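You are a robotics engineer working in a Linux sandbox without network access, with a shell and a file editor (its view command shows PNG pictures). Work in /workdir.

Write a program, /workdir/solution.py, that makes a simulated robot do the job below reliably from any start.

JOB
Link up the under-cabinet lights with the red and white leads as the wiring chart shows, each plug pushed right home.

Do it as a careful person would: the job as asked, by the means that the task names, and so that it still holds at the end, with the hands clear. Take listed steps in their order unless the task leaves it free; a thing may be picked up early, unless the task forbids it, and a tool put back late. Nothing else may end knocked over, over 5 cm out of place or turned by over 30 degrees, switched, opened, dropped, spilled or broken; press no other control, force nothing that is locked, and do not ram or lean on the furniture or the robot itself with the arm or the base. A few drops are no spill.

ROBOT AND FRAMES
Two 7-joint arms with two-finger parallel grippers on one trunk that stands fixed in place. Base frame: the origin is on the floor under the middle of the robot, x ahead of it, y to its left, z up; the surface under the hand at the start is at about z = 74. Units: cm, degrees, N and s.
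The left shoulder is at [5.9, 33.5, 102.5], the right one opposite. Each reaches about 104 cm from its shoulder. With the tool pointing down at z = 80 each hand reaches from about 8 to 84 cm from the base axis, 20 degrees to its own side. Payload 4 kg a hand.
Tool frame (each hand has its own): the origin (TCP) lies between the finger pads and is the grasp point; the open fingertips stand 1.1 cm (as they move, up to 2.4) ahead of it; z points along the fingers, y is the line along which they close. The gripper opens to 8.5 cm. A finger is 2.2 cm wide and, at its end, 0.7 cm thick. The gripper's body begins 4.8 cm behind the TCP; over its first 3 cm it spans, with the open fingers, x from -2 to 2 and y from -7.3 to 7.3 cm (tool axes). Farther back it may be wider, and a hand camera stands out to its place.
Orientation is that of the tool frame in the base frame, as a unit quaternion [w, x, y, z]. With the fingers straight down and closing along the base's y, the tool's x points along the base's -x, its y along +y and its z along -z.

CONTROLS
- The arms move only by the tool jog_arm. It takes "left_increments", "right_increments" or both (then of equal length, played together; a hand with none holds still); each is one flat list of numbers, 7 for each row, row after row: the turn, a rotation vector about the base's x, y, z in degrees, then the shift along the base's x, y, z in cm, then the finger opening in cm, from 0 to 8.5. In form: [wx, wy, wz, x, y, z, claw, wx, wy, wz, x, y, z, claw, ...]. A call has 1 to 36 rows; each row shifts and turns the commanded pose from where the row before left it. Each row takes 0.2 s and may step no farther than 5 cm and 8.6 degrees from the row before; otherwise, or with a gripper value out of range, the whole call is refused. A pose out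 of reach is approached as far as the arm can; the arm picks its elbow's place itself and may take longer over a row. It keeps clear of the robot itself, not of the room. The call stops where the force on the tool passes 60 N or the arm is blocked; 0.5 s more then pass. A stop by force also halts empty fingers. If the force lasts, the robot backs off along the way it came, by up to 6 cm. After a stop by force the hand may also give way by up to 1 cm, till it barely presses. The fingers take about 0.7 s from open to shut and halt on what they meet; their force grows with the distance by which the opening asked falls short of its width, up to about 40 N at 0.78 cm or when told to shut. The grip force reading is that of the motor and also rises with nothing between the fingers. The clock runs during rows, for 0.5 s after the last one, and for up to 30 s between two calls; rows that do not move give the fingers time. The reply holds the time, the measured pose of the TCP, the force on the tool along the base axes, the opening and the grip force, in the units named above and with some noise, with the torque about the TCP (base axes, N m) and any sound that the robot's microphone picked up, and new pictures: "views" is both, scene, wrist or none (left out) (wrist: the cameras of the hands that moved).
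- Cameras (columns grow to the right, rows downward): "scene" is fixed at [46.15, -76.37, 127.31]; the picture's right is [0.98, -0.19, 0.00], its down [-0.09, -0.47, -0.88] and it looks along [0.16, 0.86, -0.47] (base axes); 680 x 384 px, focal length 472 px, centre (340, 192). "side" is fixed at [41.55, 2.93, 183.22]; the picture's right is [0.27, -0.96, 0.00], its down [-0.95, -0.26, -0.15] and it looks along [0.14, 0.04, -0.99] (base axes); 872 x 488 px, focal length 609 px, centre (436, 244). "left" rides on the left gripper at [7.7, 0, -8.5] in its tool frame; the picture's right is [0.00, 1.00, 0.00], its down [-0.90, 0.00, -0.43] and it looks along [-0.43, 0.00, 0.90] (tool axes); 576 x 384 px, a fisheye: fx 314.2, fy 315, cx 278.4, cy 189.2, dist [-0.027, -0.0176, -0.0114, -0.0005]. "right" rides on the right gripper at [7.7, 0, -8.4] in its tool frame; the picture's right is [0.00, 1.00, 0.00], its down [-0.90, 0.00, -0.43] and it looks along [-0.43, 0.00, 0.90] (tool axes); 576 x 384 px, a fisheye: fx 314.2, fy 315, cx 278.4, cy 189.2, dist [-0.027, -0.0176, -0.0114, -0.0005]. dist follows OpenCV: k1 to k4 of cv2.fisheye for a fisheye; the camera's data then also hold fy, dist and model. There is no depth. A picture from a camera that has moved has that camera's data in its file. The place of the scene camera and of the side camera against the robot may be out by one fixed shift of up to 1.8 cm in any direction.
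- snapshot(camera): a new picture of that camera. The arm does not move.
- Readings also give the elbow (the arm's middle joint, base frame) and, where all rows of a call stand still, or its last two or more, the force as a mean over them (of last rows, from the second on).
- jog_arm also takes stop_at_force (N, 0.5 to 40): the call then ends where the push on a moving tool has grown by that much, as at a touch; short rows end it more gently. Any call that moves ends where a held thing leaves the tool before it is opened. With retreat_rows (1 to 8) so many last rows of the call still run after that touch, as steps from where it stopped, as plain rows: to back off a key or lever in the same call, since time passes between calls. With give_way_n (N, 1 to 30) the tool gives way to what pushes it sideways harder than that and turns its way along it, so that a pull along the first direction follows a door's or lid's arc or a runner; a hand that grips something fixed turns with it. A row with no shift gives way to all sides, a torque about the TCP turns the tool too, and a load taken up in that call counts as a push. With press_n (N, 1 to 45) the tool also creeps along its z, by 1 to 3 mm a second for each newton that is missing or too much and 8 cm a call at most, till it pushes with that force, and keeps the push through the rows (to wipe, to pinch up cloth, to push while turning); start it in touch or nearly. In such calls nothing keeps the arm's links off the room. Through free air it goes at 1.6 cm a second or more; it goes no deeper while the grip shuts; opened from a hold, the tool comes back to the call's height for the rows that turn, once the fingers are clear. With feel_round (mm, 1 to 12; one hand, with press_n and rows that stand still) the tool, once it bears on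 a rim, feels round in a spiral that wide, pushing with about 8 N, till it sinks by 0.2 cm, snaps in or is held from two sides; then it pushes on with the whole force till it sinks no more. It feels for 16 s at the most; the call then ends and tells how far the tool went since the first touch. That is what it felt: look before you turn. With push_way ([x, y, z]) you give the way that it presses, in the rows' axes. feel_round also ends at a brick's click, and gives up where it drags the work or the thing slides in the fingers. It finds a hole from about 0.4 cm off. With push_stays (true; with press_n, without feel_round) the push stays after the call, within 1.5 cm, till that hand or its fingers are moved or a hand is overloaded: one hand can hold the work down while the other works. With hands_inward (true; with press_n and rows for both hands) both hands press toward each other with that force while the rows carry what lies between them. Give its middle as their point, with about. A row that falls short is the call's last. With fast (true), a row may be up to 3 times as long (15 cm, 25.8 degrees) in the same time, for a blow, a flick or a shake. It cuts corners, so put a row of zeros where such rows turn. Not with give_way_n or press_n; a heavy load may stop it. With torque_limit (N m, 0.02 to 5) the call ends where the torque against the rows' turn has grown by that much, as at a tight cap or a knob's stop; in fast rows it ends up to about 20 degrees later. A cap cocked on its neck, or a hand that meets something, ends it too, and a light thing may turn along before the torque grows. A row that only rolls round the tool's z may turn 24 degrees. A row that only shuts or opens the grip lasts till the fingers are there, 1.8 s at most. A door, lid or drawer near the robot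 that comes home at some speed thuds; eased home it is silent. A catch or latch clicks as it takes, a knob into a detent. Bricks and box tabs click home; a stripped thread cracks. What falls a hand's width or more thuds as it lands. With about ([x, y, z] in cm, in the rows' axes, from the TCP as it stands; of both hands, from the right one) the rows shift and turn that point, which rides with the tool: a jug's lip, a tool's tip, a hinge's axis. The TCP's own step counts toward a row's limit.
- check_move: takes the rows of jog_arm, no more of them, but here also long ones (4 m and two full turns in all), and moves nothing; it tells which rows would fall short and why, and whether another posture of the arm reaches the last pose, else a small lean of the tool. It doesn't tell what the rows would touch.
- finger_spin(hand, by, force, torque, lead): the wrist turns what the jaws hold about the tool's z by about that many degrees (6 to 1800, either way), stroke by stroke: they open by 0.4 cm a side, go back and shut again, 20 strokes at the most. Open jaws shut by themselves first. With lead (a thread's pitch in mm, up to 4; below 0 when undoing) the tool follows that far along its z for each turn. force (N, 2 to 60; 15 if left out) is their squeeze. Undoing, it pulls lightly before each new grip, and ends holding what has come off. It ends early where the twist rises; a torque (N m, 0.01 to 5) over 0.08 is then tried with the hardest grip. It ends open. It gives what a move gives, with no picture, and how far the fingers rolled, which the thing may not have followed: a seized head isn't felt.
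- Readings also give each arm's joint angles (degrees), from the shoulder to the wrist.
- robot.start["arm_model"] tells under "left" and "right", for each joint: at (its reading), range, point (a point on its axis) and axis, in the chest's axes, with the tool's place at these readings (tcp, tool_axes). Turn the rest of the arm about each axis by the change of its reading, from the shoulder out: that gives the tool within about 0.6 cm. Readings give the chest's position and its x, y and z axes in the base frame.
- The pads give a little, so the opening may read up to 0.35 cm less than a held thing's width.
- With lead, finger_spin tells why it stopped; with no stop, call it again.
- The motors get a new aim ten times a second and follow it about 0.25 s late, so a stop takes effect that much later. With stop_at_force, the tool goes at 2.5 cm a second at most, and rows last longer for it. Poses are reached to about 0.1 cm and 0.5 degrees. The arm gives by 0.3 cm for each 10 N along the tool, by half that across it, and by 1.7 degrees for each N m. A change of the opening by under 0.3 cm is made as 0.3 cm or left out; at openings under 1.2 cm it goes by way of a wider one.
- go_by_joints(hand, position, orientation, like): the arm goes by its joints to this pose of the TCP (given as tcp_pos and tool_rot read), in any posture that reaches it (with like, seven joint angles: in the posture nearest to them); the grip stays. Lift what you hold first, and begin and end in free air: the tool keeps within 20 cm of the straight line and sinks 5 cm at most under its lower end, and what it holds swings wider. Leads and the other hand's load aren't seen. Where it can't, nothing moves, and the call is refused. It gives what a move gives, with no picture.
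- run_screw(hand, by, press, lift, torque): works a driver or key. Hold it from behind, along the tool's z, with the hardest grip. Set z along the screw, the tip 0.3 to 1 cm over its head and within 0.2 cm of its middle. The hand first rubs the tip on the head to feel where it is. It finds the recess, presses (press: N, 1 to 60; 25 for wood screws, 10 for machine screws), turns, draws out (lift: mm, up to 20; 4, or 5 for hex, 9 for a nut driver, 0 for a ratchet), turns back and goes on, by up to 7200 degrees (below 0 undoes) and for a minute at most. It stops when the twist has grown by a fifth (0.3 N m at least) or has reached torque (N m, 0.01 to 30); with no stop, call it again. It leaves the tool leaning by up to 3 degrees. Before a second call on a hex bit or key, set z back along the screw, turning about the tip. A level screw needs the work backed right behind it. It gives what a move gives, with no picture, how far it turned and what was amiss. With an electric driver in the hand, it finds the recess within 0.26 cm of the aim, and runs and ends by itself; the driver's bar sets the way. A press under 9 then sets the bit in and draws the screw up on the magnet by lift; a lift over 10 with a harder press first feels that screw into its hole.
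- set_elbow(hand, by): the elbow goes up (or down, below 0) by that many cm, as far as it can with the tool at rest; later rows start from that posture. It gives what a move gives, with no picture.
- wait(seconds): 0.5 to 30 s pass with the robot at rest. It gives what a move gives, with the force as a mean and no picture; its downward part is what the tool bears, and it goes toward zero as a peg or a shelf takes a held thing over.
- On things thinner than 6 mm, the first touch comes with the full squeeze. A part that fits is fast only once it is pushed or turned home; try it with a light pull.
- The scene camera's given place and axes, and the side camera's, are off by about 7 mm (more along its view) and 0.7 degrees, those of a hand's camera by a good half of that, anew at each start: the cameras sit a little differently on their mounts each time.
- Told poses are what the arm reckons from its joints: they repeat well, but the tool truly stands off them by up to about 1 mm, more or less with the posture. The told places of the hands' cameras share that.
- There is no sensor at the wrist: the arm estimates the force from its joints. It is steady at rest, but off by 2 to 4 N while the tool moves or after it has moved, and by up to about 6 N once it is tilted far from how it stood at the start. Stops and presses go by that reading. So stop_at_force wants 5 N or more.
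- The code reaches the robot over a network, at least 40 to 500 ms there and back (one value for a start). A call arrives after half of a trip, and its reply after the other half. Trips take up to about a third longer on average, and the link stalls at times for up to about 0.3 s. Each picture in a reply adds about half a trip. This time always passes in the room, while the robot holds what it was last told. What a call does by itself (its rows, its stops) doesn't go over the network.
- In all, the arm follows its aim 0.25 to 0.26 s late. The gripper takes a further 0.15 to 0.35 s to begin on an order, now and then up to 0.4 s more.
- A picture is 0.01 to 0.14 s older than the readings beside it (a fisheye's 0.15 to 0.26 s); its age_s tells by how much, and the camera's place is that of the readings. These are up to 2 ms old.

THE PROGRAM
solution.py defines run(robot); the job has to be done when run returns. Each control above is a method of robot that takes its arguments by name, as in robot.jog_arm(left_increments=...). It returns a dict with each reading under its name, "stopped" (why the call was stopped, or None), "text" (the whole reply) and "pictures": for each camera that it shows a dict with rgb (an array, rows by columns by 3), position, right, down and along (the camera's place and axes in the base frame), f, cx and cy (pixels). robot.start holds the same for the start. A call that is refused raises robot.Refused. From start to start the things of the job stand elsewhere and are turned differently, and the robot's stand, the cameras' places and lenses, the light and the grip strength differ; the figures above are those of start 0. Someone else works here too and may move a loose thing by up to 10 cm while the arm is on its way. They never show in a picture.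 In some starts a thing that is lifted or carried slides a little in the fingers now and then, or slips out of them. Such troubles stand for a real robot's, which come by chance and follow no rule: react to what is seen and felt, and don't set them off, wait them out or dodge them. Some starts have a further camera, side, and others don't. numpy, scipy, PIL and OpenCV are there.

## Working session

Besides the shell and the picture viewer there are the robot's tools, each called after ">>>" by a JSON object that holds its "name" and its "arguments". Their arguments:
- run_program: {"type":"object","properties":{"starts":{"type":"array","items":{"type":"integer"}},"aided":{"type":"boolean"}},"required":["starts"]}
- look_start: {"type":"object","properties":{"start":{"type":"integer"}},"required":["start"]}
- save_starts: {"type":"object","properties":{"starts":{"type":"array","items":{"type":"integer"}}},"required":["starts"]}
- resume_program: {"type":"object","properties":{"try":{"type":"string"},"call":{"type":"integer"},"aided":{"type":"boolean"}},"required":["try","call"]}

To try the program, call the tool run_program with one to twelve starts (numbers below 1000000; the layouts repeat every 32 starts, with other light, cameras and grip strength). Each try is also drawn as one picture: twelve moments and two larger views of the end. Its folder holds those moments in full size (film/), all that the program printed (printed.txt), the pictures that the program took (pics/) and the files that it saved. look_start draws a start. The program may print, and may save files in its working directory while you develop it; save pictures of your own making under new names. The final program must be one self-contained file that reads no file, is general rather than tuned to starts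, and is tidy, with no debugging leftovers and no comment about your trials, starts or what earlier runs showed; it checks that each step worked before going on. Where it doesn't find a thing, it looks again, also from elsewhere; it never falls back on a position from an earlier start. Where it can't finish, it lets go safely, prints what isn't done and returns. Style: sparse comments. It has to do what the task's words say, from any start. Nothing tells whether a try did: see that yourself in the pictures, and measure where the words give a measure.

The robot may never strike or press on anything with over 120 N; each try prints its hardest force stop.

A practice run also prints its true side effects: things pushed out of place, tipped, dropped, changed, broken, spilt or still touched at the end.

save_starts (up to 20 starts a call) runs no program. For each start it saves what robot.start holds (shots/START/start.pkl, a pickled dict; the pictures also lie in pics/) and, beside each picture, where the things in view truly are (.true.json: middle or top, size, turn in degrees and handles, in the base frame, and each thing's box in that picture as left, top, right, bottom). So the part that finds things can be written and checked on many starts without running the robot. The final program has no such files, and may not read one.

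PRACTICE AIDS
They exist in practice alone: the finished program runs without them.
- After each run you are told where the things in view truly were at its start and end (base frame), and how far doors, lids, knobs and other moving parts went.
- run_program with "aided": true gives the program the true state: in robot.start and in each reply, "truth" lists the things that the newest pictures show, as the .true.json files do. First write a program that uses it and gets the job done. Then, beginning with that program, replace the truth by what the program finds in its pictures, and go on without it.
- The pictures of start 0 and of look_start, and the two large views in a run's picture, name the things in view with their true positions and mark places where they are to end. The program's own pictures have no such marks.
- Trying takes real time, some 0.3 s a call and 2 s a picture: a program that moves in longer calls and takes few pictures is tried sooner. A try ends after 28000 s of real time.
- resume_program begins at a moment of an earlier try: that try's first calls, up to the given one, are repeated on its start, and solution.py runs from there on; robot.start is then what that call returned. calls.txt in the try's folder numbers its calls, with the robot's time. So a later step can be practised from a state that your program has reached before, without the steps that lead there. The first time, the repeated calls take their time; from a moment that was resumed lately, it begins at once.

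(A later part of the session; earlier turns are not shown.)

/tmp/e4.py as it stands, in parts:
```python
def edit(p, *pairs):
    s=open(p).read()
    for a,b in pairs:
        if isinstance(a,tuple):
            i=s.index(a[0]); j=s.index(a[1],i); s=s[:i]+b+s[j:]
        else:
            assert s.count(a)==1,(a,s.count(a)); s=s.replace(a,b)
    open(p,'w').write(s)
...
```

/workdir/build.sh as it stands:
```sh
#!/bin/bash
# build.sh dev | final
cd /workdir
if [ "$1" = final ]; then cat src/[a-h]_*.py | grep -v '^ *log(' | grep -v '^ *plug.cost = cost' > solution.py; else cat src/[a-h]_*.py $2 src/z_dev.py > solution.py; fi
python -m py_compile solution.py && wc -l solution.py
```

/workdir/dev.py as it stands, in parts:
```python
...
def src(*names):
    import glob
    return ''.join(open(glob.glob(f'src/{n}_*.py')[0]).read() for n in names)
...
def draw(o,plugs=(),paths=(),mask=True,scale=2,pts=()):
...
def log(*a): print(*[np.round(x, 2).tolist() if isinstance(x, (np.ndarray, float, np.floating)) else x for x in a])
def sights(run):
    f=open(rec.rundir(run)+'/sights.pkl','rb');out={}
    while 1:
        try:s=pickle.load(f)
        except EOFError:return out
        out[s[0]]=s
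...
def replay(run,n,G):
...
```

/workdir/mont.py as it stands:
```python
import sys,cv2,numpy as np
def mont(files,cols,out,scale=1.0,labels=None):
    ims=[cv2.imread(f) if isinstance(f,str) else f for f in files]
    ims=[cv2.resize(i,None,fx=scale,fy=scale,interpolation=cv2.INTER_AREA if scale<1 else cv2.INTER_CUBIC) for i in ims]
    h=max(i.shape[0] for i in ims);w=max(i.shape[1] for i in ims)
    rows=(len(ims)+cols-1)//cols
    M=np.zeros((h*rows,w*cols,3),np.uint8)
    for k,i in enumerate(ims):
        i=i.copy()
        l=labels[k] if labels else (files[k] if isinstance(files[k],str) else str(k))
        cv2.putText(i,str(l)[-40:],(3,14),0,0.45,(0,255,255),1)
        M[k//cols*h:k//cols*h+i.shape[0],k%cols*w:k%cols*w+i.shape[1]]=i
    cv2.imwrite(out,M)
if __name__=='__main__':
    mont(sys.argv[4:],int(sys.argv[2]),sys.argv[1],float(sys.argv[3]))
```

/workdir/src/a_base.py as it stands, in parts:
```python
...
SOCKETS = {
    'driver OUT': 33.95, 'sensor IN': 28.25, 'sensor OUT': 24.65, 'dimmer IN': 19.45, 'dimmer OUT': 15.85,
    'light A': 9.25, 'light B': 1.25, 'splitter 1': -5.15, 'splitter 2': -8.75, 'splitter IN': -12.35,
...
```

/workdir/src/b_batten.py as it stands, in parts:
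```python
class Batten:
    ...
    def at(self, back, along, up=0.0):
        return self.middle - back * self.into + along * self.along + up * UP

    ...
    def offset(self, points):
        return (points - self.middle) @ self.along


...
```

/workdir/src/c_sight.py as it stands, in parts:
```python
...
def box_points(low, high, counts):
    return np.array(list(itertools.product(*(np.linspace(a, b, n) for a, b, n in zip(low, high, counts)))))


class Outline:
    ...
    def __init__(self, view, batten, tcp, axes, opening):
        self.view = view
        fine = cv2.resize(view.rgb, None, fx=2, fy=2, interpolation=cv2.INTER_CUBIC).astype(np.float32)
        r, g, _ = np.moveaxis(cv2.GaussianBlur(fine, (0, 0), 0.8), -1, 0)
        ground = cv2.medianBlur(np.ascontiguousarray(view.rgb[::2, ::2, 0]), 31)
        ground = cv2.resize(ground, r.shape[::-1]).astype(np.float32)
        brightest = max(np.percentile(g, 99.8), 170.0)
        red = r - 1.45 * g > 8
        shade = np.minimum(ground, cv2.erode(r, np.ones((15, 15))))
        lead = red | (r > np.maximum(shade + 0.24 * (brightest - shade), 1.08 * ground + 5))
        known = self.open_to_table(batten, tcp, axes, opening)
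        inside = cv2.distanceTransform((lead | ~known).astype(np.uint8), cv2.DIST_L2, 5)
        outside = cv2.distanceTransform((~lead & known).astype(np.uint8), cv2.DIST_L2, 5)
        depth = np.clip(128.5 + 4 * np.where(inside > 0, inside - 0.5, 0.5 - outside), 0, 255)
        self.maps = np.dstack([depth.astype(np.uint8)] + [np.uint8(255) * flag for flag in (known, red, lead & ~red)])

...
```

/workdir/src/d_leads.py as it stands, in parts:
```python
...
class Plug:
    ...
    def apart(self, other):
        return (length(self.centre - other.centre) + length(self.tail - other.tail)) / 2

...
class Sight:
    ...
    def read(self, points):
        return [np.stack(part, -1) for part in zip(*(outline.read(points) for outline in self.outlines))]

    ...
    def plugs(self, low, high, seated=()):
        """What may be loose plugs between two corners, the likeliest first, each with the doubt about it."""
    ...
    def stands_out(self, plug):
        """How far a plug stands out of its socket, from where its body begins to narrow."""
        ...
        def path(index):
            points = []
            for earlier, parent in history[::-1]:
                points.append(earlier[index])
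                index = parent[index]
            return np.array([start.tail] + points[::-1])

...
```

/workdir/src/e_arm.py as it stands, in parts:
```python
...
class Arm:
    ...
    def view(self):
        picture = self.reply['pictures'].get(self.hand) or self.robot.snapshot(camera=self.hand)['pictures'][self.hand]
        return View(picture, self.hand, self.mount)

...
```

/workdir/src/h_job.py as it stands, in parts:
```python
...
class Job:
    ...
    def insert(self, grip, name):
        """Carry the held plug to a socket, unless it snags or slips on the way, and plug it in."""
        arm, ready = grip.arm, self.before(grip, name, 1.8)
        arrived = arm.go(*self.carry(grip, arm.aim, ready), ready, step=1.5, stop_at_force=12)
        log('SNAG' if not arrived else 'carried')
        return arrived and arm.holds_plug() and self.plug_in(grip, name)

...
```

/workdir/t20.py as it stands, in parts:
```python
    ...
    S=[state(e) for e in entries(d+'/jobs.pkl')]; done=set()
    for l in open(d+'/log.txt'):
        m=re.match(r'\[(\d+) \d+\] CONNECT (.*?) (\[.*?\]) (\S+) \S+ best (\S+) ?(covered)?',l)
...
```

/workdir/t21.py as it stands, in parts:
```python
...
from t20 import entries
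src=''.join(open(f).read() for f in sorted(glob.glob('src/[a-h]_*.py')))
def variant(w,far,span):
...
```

View /workdir/v/a.png

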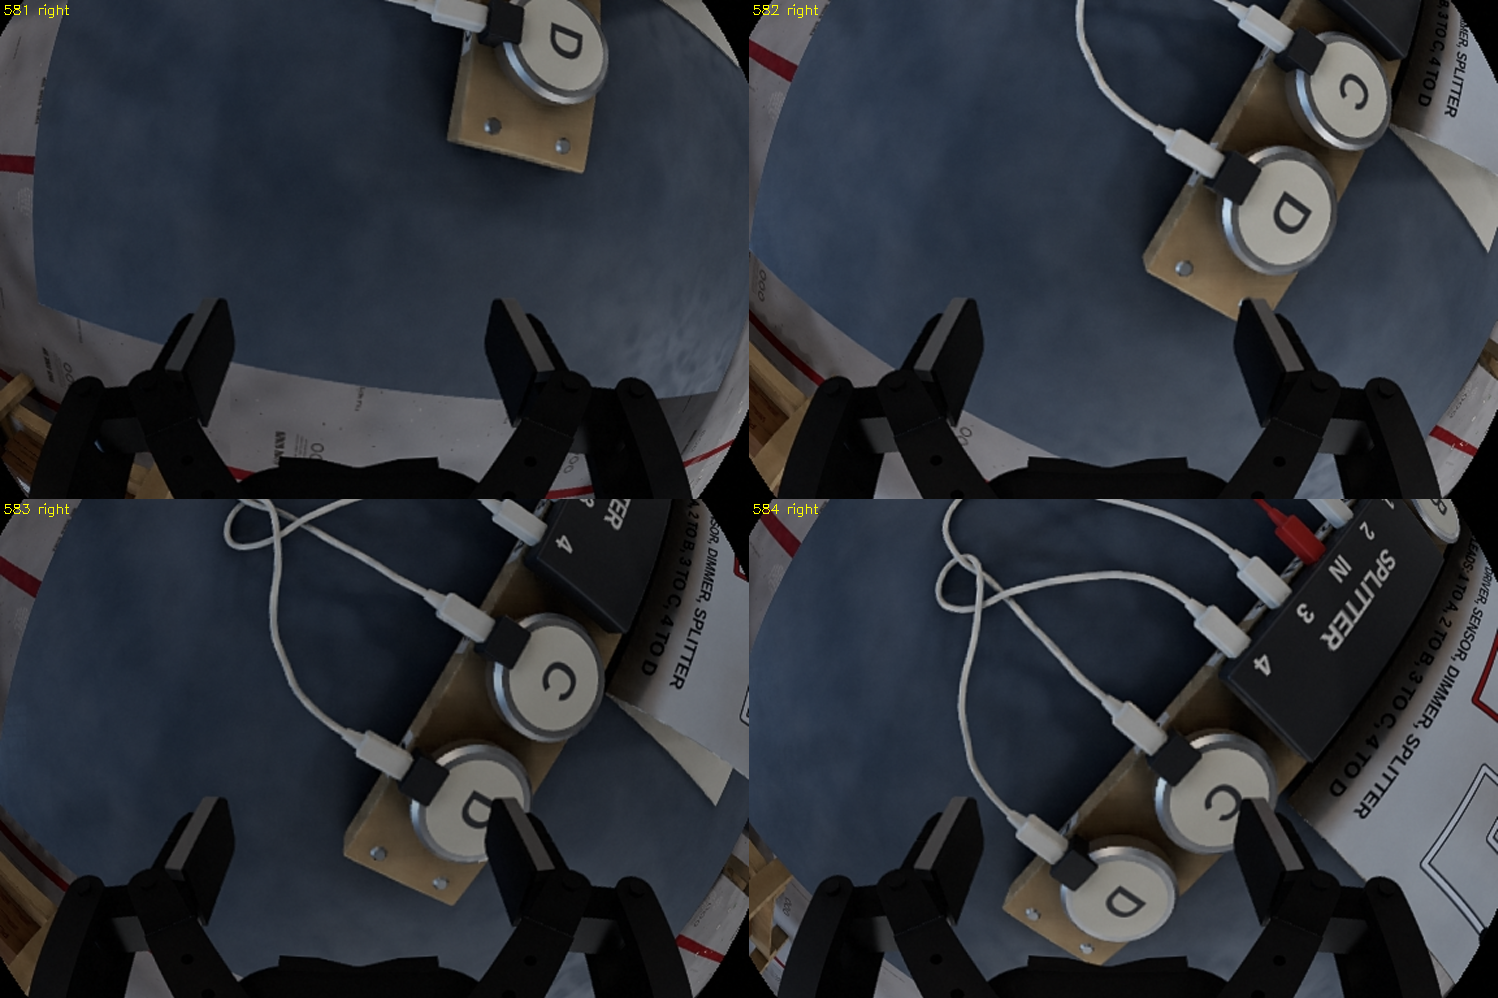

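```bash
cd /workdir; grep -l sights.pkl *.py; cat rec.py; cat $(grep -l sights.pkl t*.py | tail -1) | head -40
```

```text
dev.py
solution.py
import pickle,glob,cv2,os,json,numpy as np
def rundir(r): 
    if os.path.isdir(r): return r
    g=sorted(glob.glob(f'runs/{r}')) or sorted(glob.glob(f'runs/{r}*')); return g[0]
def load(run,images=True):
    "dict call number -> (name,args,reply); pictures get 'file' (and rgb)"
    run=rundir(run);R={};f=open(run+'/rec.pkl','rb')
    files={}
    for p in sorted(glob.glob(run+'/pics/*.png'),key=lambda p:int(os.path.basename(p).split('_')[0])):
        files.setdefault(os.path.basename(p)[:-4].split('_')[1],[]).append(p)
    while 1:
        try:n,name,k,r=pickle.load(f)
        except EOFError:break
        if isinstance(r,dict):
            for c,p in r['pictures'].items():
                while files.get(c):
                    fn=files[c].pop(0)
                    if np.allclose(json.load(open(fn[:-4]+'.json'))['position'],p['position'],atol=0.011):
                        p['file']=fn
                        if images:p['rgb']=cv2.imread(fn)[...,::-1].copy()
                        break
        R[n]=(name,k,r)
    return R
```

```bash
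cd /workdir; cat dev.py | head -50
```

```text
import rec,time,pickle,sys
from mont import mont
def src(*names):
    import glob
    return ''.join(open(glob.glob(f'src/{n}_*.py')[0]).read() for n in names)
import json,numpy as np,cv2
from scipy.spatial.transform import Rotation
def qmat(q): return Rotation.from_quat([q[1], q[2], q[3], q[0]]).as_matrix()
import itertools,glob
def draw(o,plugs=(),paths=(),mask=True,scale=2,pts=()):
    "picture of an outline with plugs and paths"
    v=o.view;im=cv2.resize(v.rgb,None,fx=scale,fy=scale,interpolation=cv2.INTER_CUBIC)[...,::-1].copy()
    P=lambda x:np.round(((v.project(x)+0.5)*scale-0.5)*8).astype(np.int32)
    if mask:
        m=cv2.resize(o.maps[...,0],im.shape[1::-1])>128
        e=m&~(cv2.erode(m.astype(np.uint8),np.ones((3,3)))>0);im[e]=(255,200,0)
    for k,path in enumerate(paths):
        cv2.polylines(im,[P(path)],False,[(0,255,0),(255,0,255),(0,255,255),(255,255,0),(0,128,255),(255,100,100),(150,255,150)][k%7],1,cv2.LINE_AA,3)
    for i,p in enumerate(plugs):
        c=np.array(list(itertools.product((-1.3,1.3),(-.65,.65),(-.65,.65))));q=P(p.centre+c@p.axes.T)
        if np.abs(q).max()>2e4: continue
        for a in range(8):
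            for bit in (1,2,4):
                if not a&bit: cv2.line(im,tuple(q[a].tolist()),tuple(q[a|bit].tolist()),(0,200,0),1,cv2.LINE_AA,3)
        t=P(p.centre+2.8*p.way)//8;cv2.putText(im,str(i),(int(t[0])-5,int(t[1])+8),0,0.5,(0,255,255),1)
    for q in (P(np.array(pts))//8 if len(pts) else ()): cv2.circle(im,(int(q[0]),int(q[1])),1,(255,0,255),-1)
    return im
def crop(im,o,pt,size,scale):
    c=((o.view.project(pt)+0.5)*scale).astype(int);im=cv2.copyMakeBorder(im,size,size,size,size,0)
    c=np.clip(c,0,np.array(im.shape[1::-1])-2*size);return im[c[1]:c[1]+2*size,c[0]:c[0]+2*size]
def truth(st):
    T={}
    for f in glob.glob(f'shots/{st%32}/pics/*.true.json'):
        d=json.load(open(f));d=d if isinstance(d,list) else d.get('things',d)
        for t in d:
            if 'plug' in t['name']: T[tuple(t['centre'])]=t
    return T
def sight007(st,G):
    cal=pickle.load(open('v/cal007.pkl','rb'));R=rec.load(f'007_start{st}');b=G['Batten'](*cal[st][0]);O=[]
    for n in range(19,33):
        r=R[n][2]
        if r['pictures']:
            h,p=next(iter(r['pictures'].items()))
            O.append(G['Outline'](G['View'](p,h,cal[st][1][h]),b,np.array(r[h+'_tcp_pos']),qmat(r[h+'_tool_rot']),8.5))
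    return G['Sight'](O,b),b
def log(*a): print(*[np.round(x, 2).tolist() if isinstance(x, (np.ndarray, float, np.floating)) else x for x in a])
def sights(run):
    f=open(rec.rundir(run)+'/sights.pkl','rb');out={}
    while 1:
        try:s=pickle.load(f)
```

```bash
cd /workdir; sed -n 50,80p dev.py
```

```text
        try:s=pickle.load(f)
        except EOFError:return out
        out[s[0]]=s
_cache={}
def replay(run,n,G):
    "Sight that ended at or before call n, with the plugs known before it"
    if run not in _cache:_cache.clear();_cache[run]=(rec.load(run,False),sights(run))
    R,SS=_cache[run];k=max(c for c in SS if c<=n);_,vs,bb,mounts,plugs=SS[k];b=G['Batten'](*bb);O=[]
    for place,h in vs:
        for c in range(k,0,-1):
            r=R[c][2];p=r['pictures'].get(h) if isinstance(r,dict) else None
            if p and np.allclose(p['position'],place):break
        p=dict(p,rgb=cv2.imread(p['file'])[...,::-1].copy())
        O.append(G['Outline'](G['View'](p,h,mounts[h]),b,np.array(r[h+'_tcp_pos']),qmat(r[h+'_tool_rot']),r[h+'_gripper_width']));O[-1].call=c
    P=[G['Plug'](c,x,a,s) for c,x,a,s in plugs]
    return G['Sight'](O,b),b,[p for p in P if not p.socket],[p for p in P if p.socket]
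```

```bash
cd /workdir; cat > t22.py <<'E'
from dev import *
import re
G={'log':lambda *a:None}
exec(src(*'abcdefgh'),G); globals().update({k:v for k,v in G.items() if k not in('log',)})
def profile(S,plug):
    backs = np.arange(-0.2, 2.6, 0.025)
    points = box_points((0, -0.2, -0.15), (0, 0.2, 0.15), (1, 9, 3)) - backs[:, None, None] * [1, 0, 0]
    deep, known, _, _ = S.read(plug.centre + points @ plug.axes.T)
    return backs,(np.where(known, deep, 9).min(-1) * known.any(-1)).max(-1),known.sum(-1).max(-1)
out={}
for d in sorted(glob.glob('runs/024_start*')):
    n=int(re.findall(r'\[(\d+) \d+\] OUT \[',open(d+'/log.txt').read())[-1])
    S,b,loose,seated=replay(d,n,G)
    for p in seated: out[d[5:],p.socket]=profile(S,p)
pickle.dump(out,open('v/prof.pkl','wb'))
for k in (('024_start135','light D'),('024_start135','light C'),('024_start135','driver OUT'),('024_start130','driver OUT')):
    bk,w,c=out[k]; print(k); print(np.round(w[::4],2).tolist()); print(c[::4].tolist())
E
time python t22.py
```

```text
('024_start135', 'light D')
[0.0, 0.0, 0.0, 0.8, 0.6, 0.56, 0.5, 0.46, 0.37, 0.29, 0.23, 0.2, 0.17, 0.38, 0.32, 0.31, 0.28, 0.32, 0.3, 0.33, 0.3, 0.3, 0.3, 0.26, 0.21, 0.18, 0.18, 0.18]
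[0, 0, 0, 5, 5, 5, 5, 5, 5, 5, 5, 5, 4, 4, 4, 4, 4, 4, 4, 4, 4, 4, 4, 4, 4, 4, 4, 4]
('024_start135', 'light C')
[0.0, 0.0, 0.0, 0.79, 0.71, 0.7, 0.71, 0.71, 0.71, 0.71, 0.71, 0.67, 0.59, 0.53, 0.45, 0.41, 0.38, 0.37, 0.36, 0.34, 0.32, 0.32, 0.3, 0.27, 0.21, 0.18, 0.16, 0.18]
[0, 0, 0, 5, 5, 5, 5, 5, 5, 5, 5, 5, 5, 5, 5, 5, 5, 5, 4, 4, 4, 4, 4, 4, 4, 4, 4, 4]
('024_start135', 'driver OUT')
[0.0, 0.0, 0.76, 0.74, 0.74, 0.74, 0.73, 0.74, 0.74, 0.73, 0.72, 0.72, 0.7, 0.62, 0.56, 0.49, 0.45, 0.42, 0.39, 0.38, 0.36, 0.34, 0.32, 0.31, 0.27, 0.23, 0.19, 0.18]
[0, 0, 2, 5, 5, 5, 5, 5, 5, 5, 5, 5, 5, 5, 5, 5, 5, 5, 5, 5, 5, 5, 5, 5, 5, 5, 5, 5]
('024_start130', 'driver OUT')
[0.0, 0.0, 0.0, 0.0, 0.87, 0.78, 0.77, 0.78, 0.77, 0.78, 0.77, 0.76, 0.74, 0.68, 0.62, 0.55, 0.51, 0.48, 0.45, 0.43, 0.41, 0.4, 0.38, 0.37, 0.33, 0.28, 0.24, 0.22]
[0, 0, 0, 0, 2, 4, 4, 4, 4, 4, 4, 4, 4, 4, 4, 4, 4, 4, 4, 4, 4, 4, 4, 4, 4, 4, 4, 4]
real	0m17.053s
user	0m16.701s
sys	0m0.522s
```

```bash
cd /workdir; cat > t23.py <<'E'
from dev import *
import re
old="""        ground = cv2.medianBlur(np.ascontiguousarray(view.rgb[::2, ::2, 0]), 31)
"""
new="""        ground = cv2.medianBlur(np.pad(view.rgb[::2, ::2, 0], 15, 'reflect'), 31)[15:-15, 15:-15]
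"""
for code in (src(*'abcdefgh'),src(*'abcdefgh').replace(old,new)):
    G={'log':lambda *a:None}; exec(code,G)
    for d in ['runs/024_start135','runs/024_start130','runs/024_start132']:
        n=int(re.findall(r'\[(\d+) \d+\] OUT \[',open(d+'/log.txt').read())[-1])
        S,b,loose,seated=replay(d,n,G); seated={p.socket:p for p in seated}
        print(d[5:],[round(float(S.stands_out(seated[k])),2) for k in G['SOCKETS']])
        if d.endswith('135'):
            p=seated['light D']; deep,known,_,_=S.read(p.centre-np.array([[0.3],[0.7],[1.0]])*p.way)
            print([(o.call,np.round(deep[:,i],2).tolist()) for i,o in enumerate(S.outlines) if known[:,i].any()])
E
time python t23.py
```

```text
024_start135 [0.05, -0.03, -0.0, -0.03, -0.05, -0.05, -0.03, -0.08, -0.08, -0.03, -0.08, -0.1, -0.1, -0.9]
[(581, [0.47, 0.15, -0.05]), (582, [0.68, 0.69, 0.59]), (583, [0.73, 0.73, 0.57]), (584, [0.81, 0.81, 0.6]), (585, [0.81, 0.82, 0.82])]
024_start130 [0.12, 0.1, 0.1, 0.1, 0.1, 0.05, -0.0, -0.03, -0.05, 0.02, -0.05, -0.05, -0.1, -0.05]
024_start132 [0.07, 0.05, 0.02, 0.02, -0.0, -0.08, -0.03, -0.05, -0.05, -0.0, -0.08, -0.08, -0.05, -0.08]
024_start135 [0.05, -0.03, -0.0, -0.03, -0.05, -0.05, -0.03, -0.08, -0.08, -0.03, -0.08, -0.1, -0.1, -0.15]
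[(581, [0.74, 0.76, 0.58]), (582, [0.68, 0.69, 0.59]), (583, [0.73, 0.73, 0.57]), (584, [0.81, 0.81, 0.6]), (585, [0.81, 0.82, 0.82])]
024_start130 [0.12, 0.1, 0.1, 0.1, 0.1, 0.07, -0.0, -0.03, -0.05, 0.02, -0.05, -0.05, -0.1, -0.05]
024_start132 [0.07, 0.05, 0.02, 0.02, -0.0, -0.08, -0.03, -0.05, -0.05, -0.0, -0.08, -0.08, -0.05, -0.08]
real	0m8.648s
user	0m8.555s
sys	0m0.296s
```

```bash
cd /workdir; cp -r src old/src024; python - <<'E'
import sys; sys.path.insert(0,'/tmp')
from e4 import edit
edit('src/c_sight.py',("""        ground = cv2.medianBlur(np.ascontiguousarray(view.rgb[::2, ::2, 0]), 31)
""","""        ground = cv2.medianBlur(np.pad(view.rgb[::2, ::2, 0], 15, 'reflect'), 31)[15:-15, 15:-15]
"""))
E
cat > t24.py <<'E'
from dev import *
import re
Gs=[]
for root in ('old/src024','src'):
    G={'log':lambda *a:None}; exec(''.join(open(f).read() for f in sorted(glob.glob(root+'/[a-h]_*.py'))),G); Gs.append(G)
for d in sorted(glob.glob('runs/024_start*')):
    L=open(d+'/log.txt').read()
    big=[int(n) for n,k in re.findall(r'\[(\d+) \d+\] SIGHT (\d+)',L) if int(k)>=20][:1]
    tal=[int(n) for n in re.findall(r'\[(\d+) \d+\] found .*TALLY',L)]
    for n in big+tal:
        res=[]
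        for G in Gs:
            S,b,loose,seated=replay(d,n,G)
            low,high=np.minimum(b.at(33,-50),b.at(.5,50)),np.maximum(b.at(33,-50),b.at(.5,50)); low[2],high[2]=b.table+.65,b.table+6.5
            res.append({p:v for p,v in S.plugs(low,high,seated).items() if v<0.36})
        a,c=res
        print(d[5:],n,len(S.outlines),'known',len(loose),'found',len(a),len(c),'max shift',round(max([min(p.apart(q) for q in c) for p in a],default=0),2),'worst doubt',round(max(a.values(),default=0),2),round(max(c.values(),default=0),2),flush=True)
E
time python t24.py
```

```text
024_start129 42 23 known 0 found 14 14 max shift 0.05 worst doubt 0.07 0.07
024_start130 43 23 known 0 found 14 14 max shift 0.02 worst doubt 0.09 0.09
024_start132 44 23 known 0 found 14 14 max shift 0.08 worst doubt 0.24 0.26
024_start132 212 8 known 7 found 2 2 max shift 0.05 worst doubt 0.22 0.21
024_start133 42 23 known 0 found 14 14 max shift 0.1 worst doubt 0.06 0.06
024_start133 237 5 known 6 found 2 2 max shift 0.0 worst doubt 0.06 0.06
024_start133 257 8 known 3 found 3 3 max shift 0.06 worst doubt 0.18 0.18
024_start135 43 23 known 0 found 14 14 max shift 0.23 worst doubt 0.06 0.09
024_start135 213 5 known 8 found 7 7 max shift 2.33 worst doubt 0.29 0.3
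024_start135 233 8 known 5 found 7 7 max shift 0.12 worst doubt 0.06 0.06
024_start135 310 5 known 6 found 4 4 max shift 0.04 worst doubt 0.11 0.1
024_start135 330 8 known 3 found 3 3 max shift 0.02 worst doubt 0.09 0.09
024_start149 43 23 known 0 found 14 14 max shift 0.09 worst doubt 0.09 0.09
024_start150 42 23 known 0 found 14 13 max shift 4.83 worst doubt 0.2 0.14
024_start317 44 23 known 0 found 14 14 max shift 0.08 worst doubt 0.07 0.06
024_start329 44 23 known 0 found 14 14 max shift 0.12 worst doubt 0.1 0.11
024_start331 44 23 known 0 found 14 14 max shift 0.11 worst doubt 0.12 0.12
024_start331 219 9 known 7 found 5 5 max shift 0.02 worst doubt 0.23 0.23
024_start331 291 11 known 5 found 4 4 max shift 0.07 worst doubt 0.08 0.07
real	2m22.171s
user	2m38.239s
sys	0m1.004s
```

```bash
cd /workdir; cat > t25.py <<'E'
from dev import *
Gs=[]
for root in ('old/src024','src'):
    G={'log':lambda *a:None}; exec(''.join(open(f).read() for f in sorted(glob.glob(root+'/[a-h]_*.py'))),G); Gs.append(G)
d,n='runs/024_start150',42
res=[]
for G in Gs:
    S,b,loose,seated=replay(d,n,G)
    low,high=np.minimum(b.at(33,-50),b.at(.5,50)),np.maximum(b.at(33,-50),b.at(.5,50)); low[2],high[2]=b.table+.65,b.table+6.5
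    res.append((S,S.plugs(low,high,seated)))
(Sa,a),(Sc,c)=res
p=max(a,key=lambda p:min(p.apart(q) for q in c)); print(p.centre,p.yaw,a[p],[(np.round(q.centre,1),round(v,2)) for q,v in c.items() if v>0.2])
ims=[];ls=[]
for S in (Sa,Sc):
    deep,known,_,_=S.read(p.spine); bad=[i for i in range(len(S.outlines)) if known[:,i].any()]
    print([(S.outlines[i].call,round(float(deep[known[:,i],i].min()),2)) for i in bad])
    if S is Sa: continue
    i=min(bad,key=lambda i:deep[known[:,i],i].min())
    for T in (Sa,Sc): ims.append(draw(T.outlines[i],[p],scale=2));ls.append(str(T.outlines[i].call))
mont(ims,2,'v/a.png',0.7,ls)
E
python t25.py
```

```text
[ 63.14760674 -28.4923006   74.64066388] -23.204591461465565 0.1951617940479849 []
[(19, 0.59), (20, 0.71), (21, 0.68), (22, 0.64), (23, 0.72), (24, 0.74), (25, 0.53), (26, 0.59), (39, 0.04), (41, 0.48), (42, 0.43)]
[(19, 0.59), (20, 0.71), (21, 0.68), (22, 0.64), (23, 0.72), (24, 0.74), (25, 0.53), (26, 0.59), (39, 0.04), (41, 0.48), (42, 0.43)]
```

View /workdir/v/a.png

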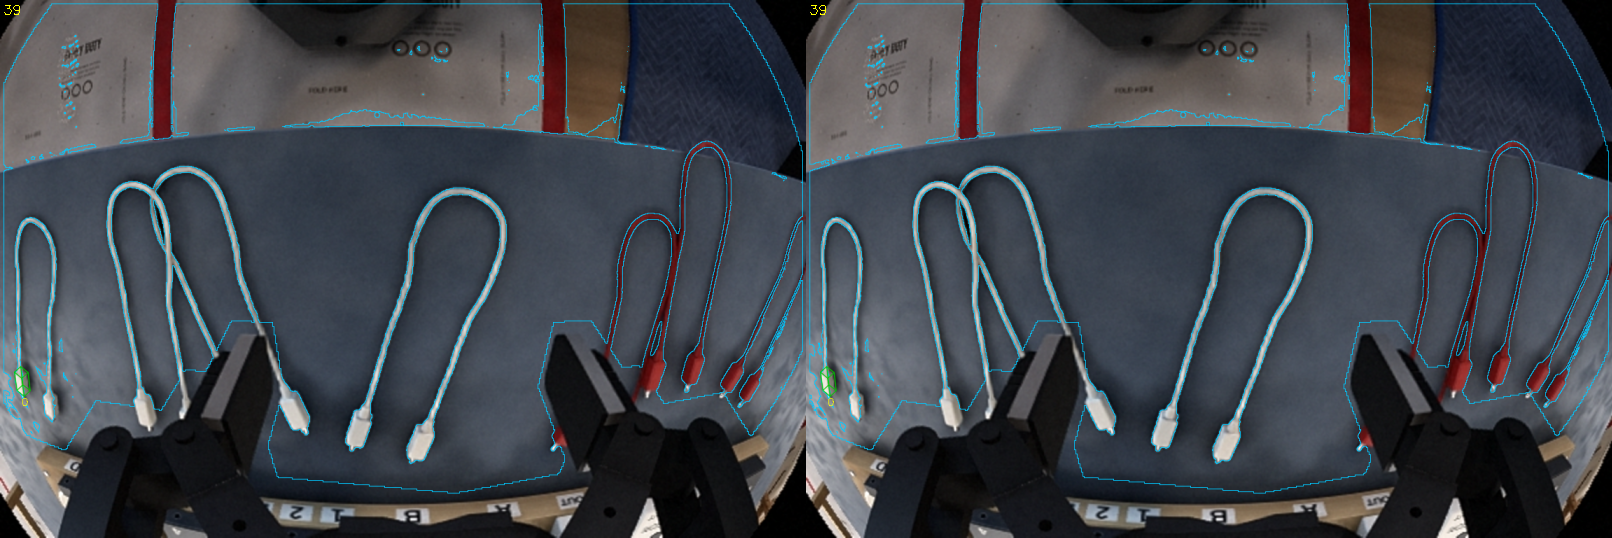

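```bash
cd /workdir; nproc; cat > t26.py <<'E'
from dev import *
import re
Gs=[]
for root in ('old/src024','src'):
    G={'log':lambda *a:None}; exec(''.join(open(f).read() for f in sorted(glob.glob(root+'/[a-h]_*.py'))),G); Gs.append(G)
tot=np.zeros((2,3)); 
for d in sorted(glob.glob('runs/024_start*')):
    SS=sights(d); keys=sorted(SS)
    for n,nxt in zip(keys,keys[1:]):
        if len(SS[n][1])<8: continue
        res=[]
        for G in Gs:
            S,b,loose,seated=replay(d,n,G)
            al=[b.offset(o.view.place) for o in S.outlines]
            c1,c2=b.at(33,min(al)+5),b.at(.5,max(al)-5)
            low,high=np.minimum(c1,c2),np.maximum(c1,c2); low[2],high[2]=b.table+.65,b.table+6.5
            res.append({p:v for p,v in S.plugs(low,high,seated).items() if v<0.36})
        a,c=res
        oa=[(np.round(p.centre[:2],1).tolist(),round(float(v),2)) for p,v in a.items() if min((p.apart(q) for q in c),default=9)>0.8]
        oc=[(np.round(p.centre[:2],1).tolist(),round(float(v),2)) for p,v in c.items() if min((p.apart(q) for q in a),default=9)>0.8]
        tot+=[[len(a),sum(a.values()),len(oa)],[len(c),sum(c.values()),len(oc)]]
        if oa or oc: print(d[5:],n,'old only',oa,'new only',oc,flush=True)
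print(tot)
E
timeout 570 python t26.py
```

```text
2
024_start132 122 old only [] new only [([64.9, -30.7], 0.26)]
024_start132 237 old only [([65.2, 12.0], 0.31)] new only []
024_start135 199 old only [([56.6, -35.7], 0.18)] new only []
024_start150 42 old only [([63.1, -28.5], 0.2)] new only []
[[461.          24.16361722   3.        ]
 [459.          23.43476814   1.        ]]
```

```bash
cd /workdir; ./build.sh final; grep -n ' log(\|_rec\|snapshot(self\|pickle' solution.py; cp solution.py old/final_a.py; tail -45 solution.py
```

```text
1381 solution.py
        if self.waiting():
            self.follow(self.waiting()[0].colour)
        if self.waiting():
            plug, name = self.waiting()[0].mate, OTHER_END[self.waiting()[0].socket]
        else:
            plug, name = next_lead(self.loose, self.seated, self.batten)
        if plug in self.loose and self.inspect(plug):
            self.connect(plug, name)
        else:
            self.search(plug)

    def work(self):
        for arm in self.arms.values():
            self.unwind(arm)
        if not self.find_batten():
            print('The batten with the sockets was not found.')
            return
        self.take_stock()
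        for _ in range(MOST_STEPS):
            if not self.checked and self.reviews < MOST_REVIEWS:
                self.step()

    def withdraw(self):
        for arm in self.arms.values():
            if arm.claw == SHUT:
                if self.batten.gap(arm.aim[:3]) > 4:
                    arm.go(shifted(arm.aim, (self.table + 3.2 - arm.aim[2]) * UP), step=0.4, loaded=True, stop_at_force=6)
                arm.let_go()
            self.park(arm)


def run(robot):
    job = Job(robot)
    try:
        job.work()
    except robot.Refused as refusal:
        print('A move was refused:', refusal)
    job.withdraw()
    amiss = [name for name in SOCKETS if name not in job.seated or job.seated[name].fault]
    if job.checked:
        print('All seven leads are plugged in as the chart shows.')
    elif amiss:
        print('Not done: the right plug is not home in', ', '.join(amiss))
    else:
        print('Not done: every socket has a plug, but the last check of them was not passed.')
```

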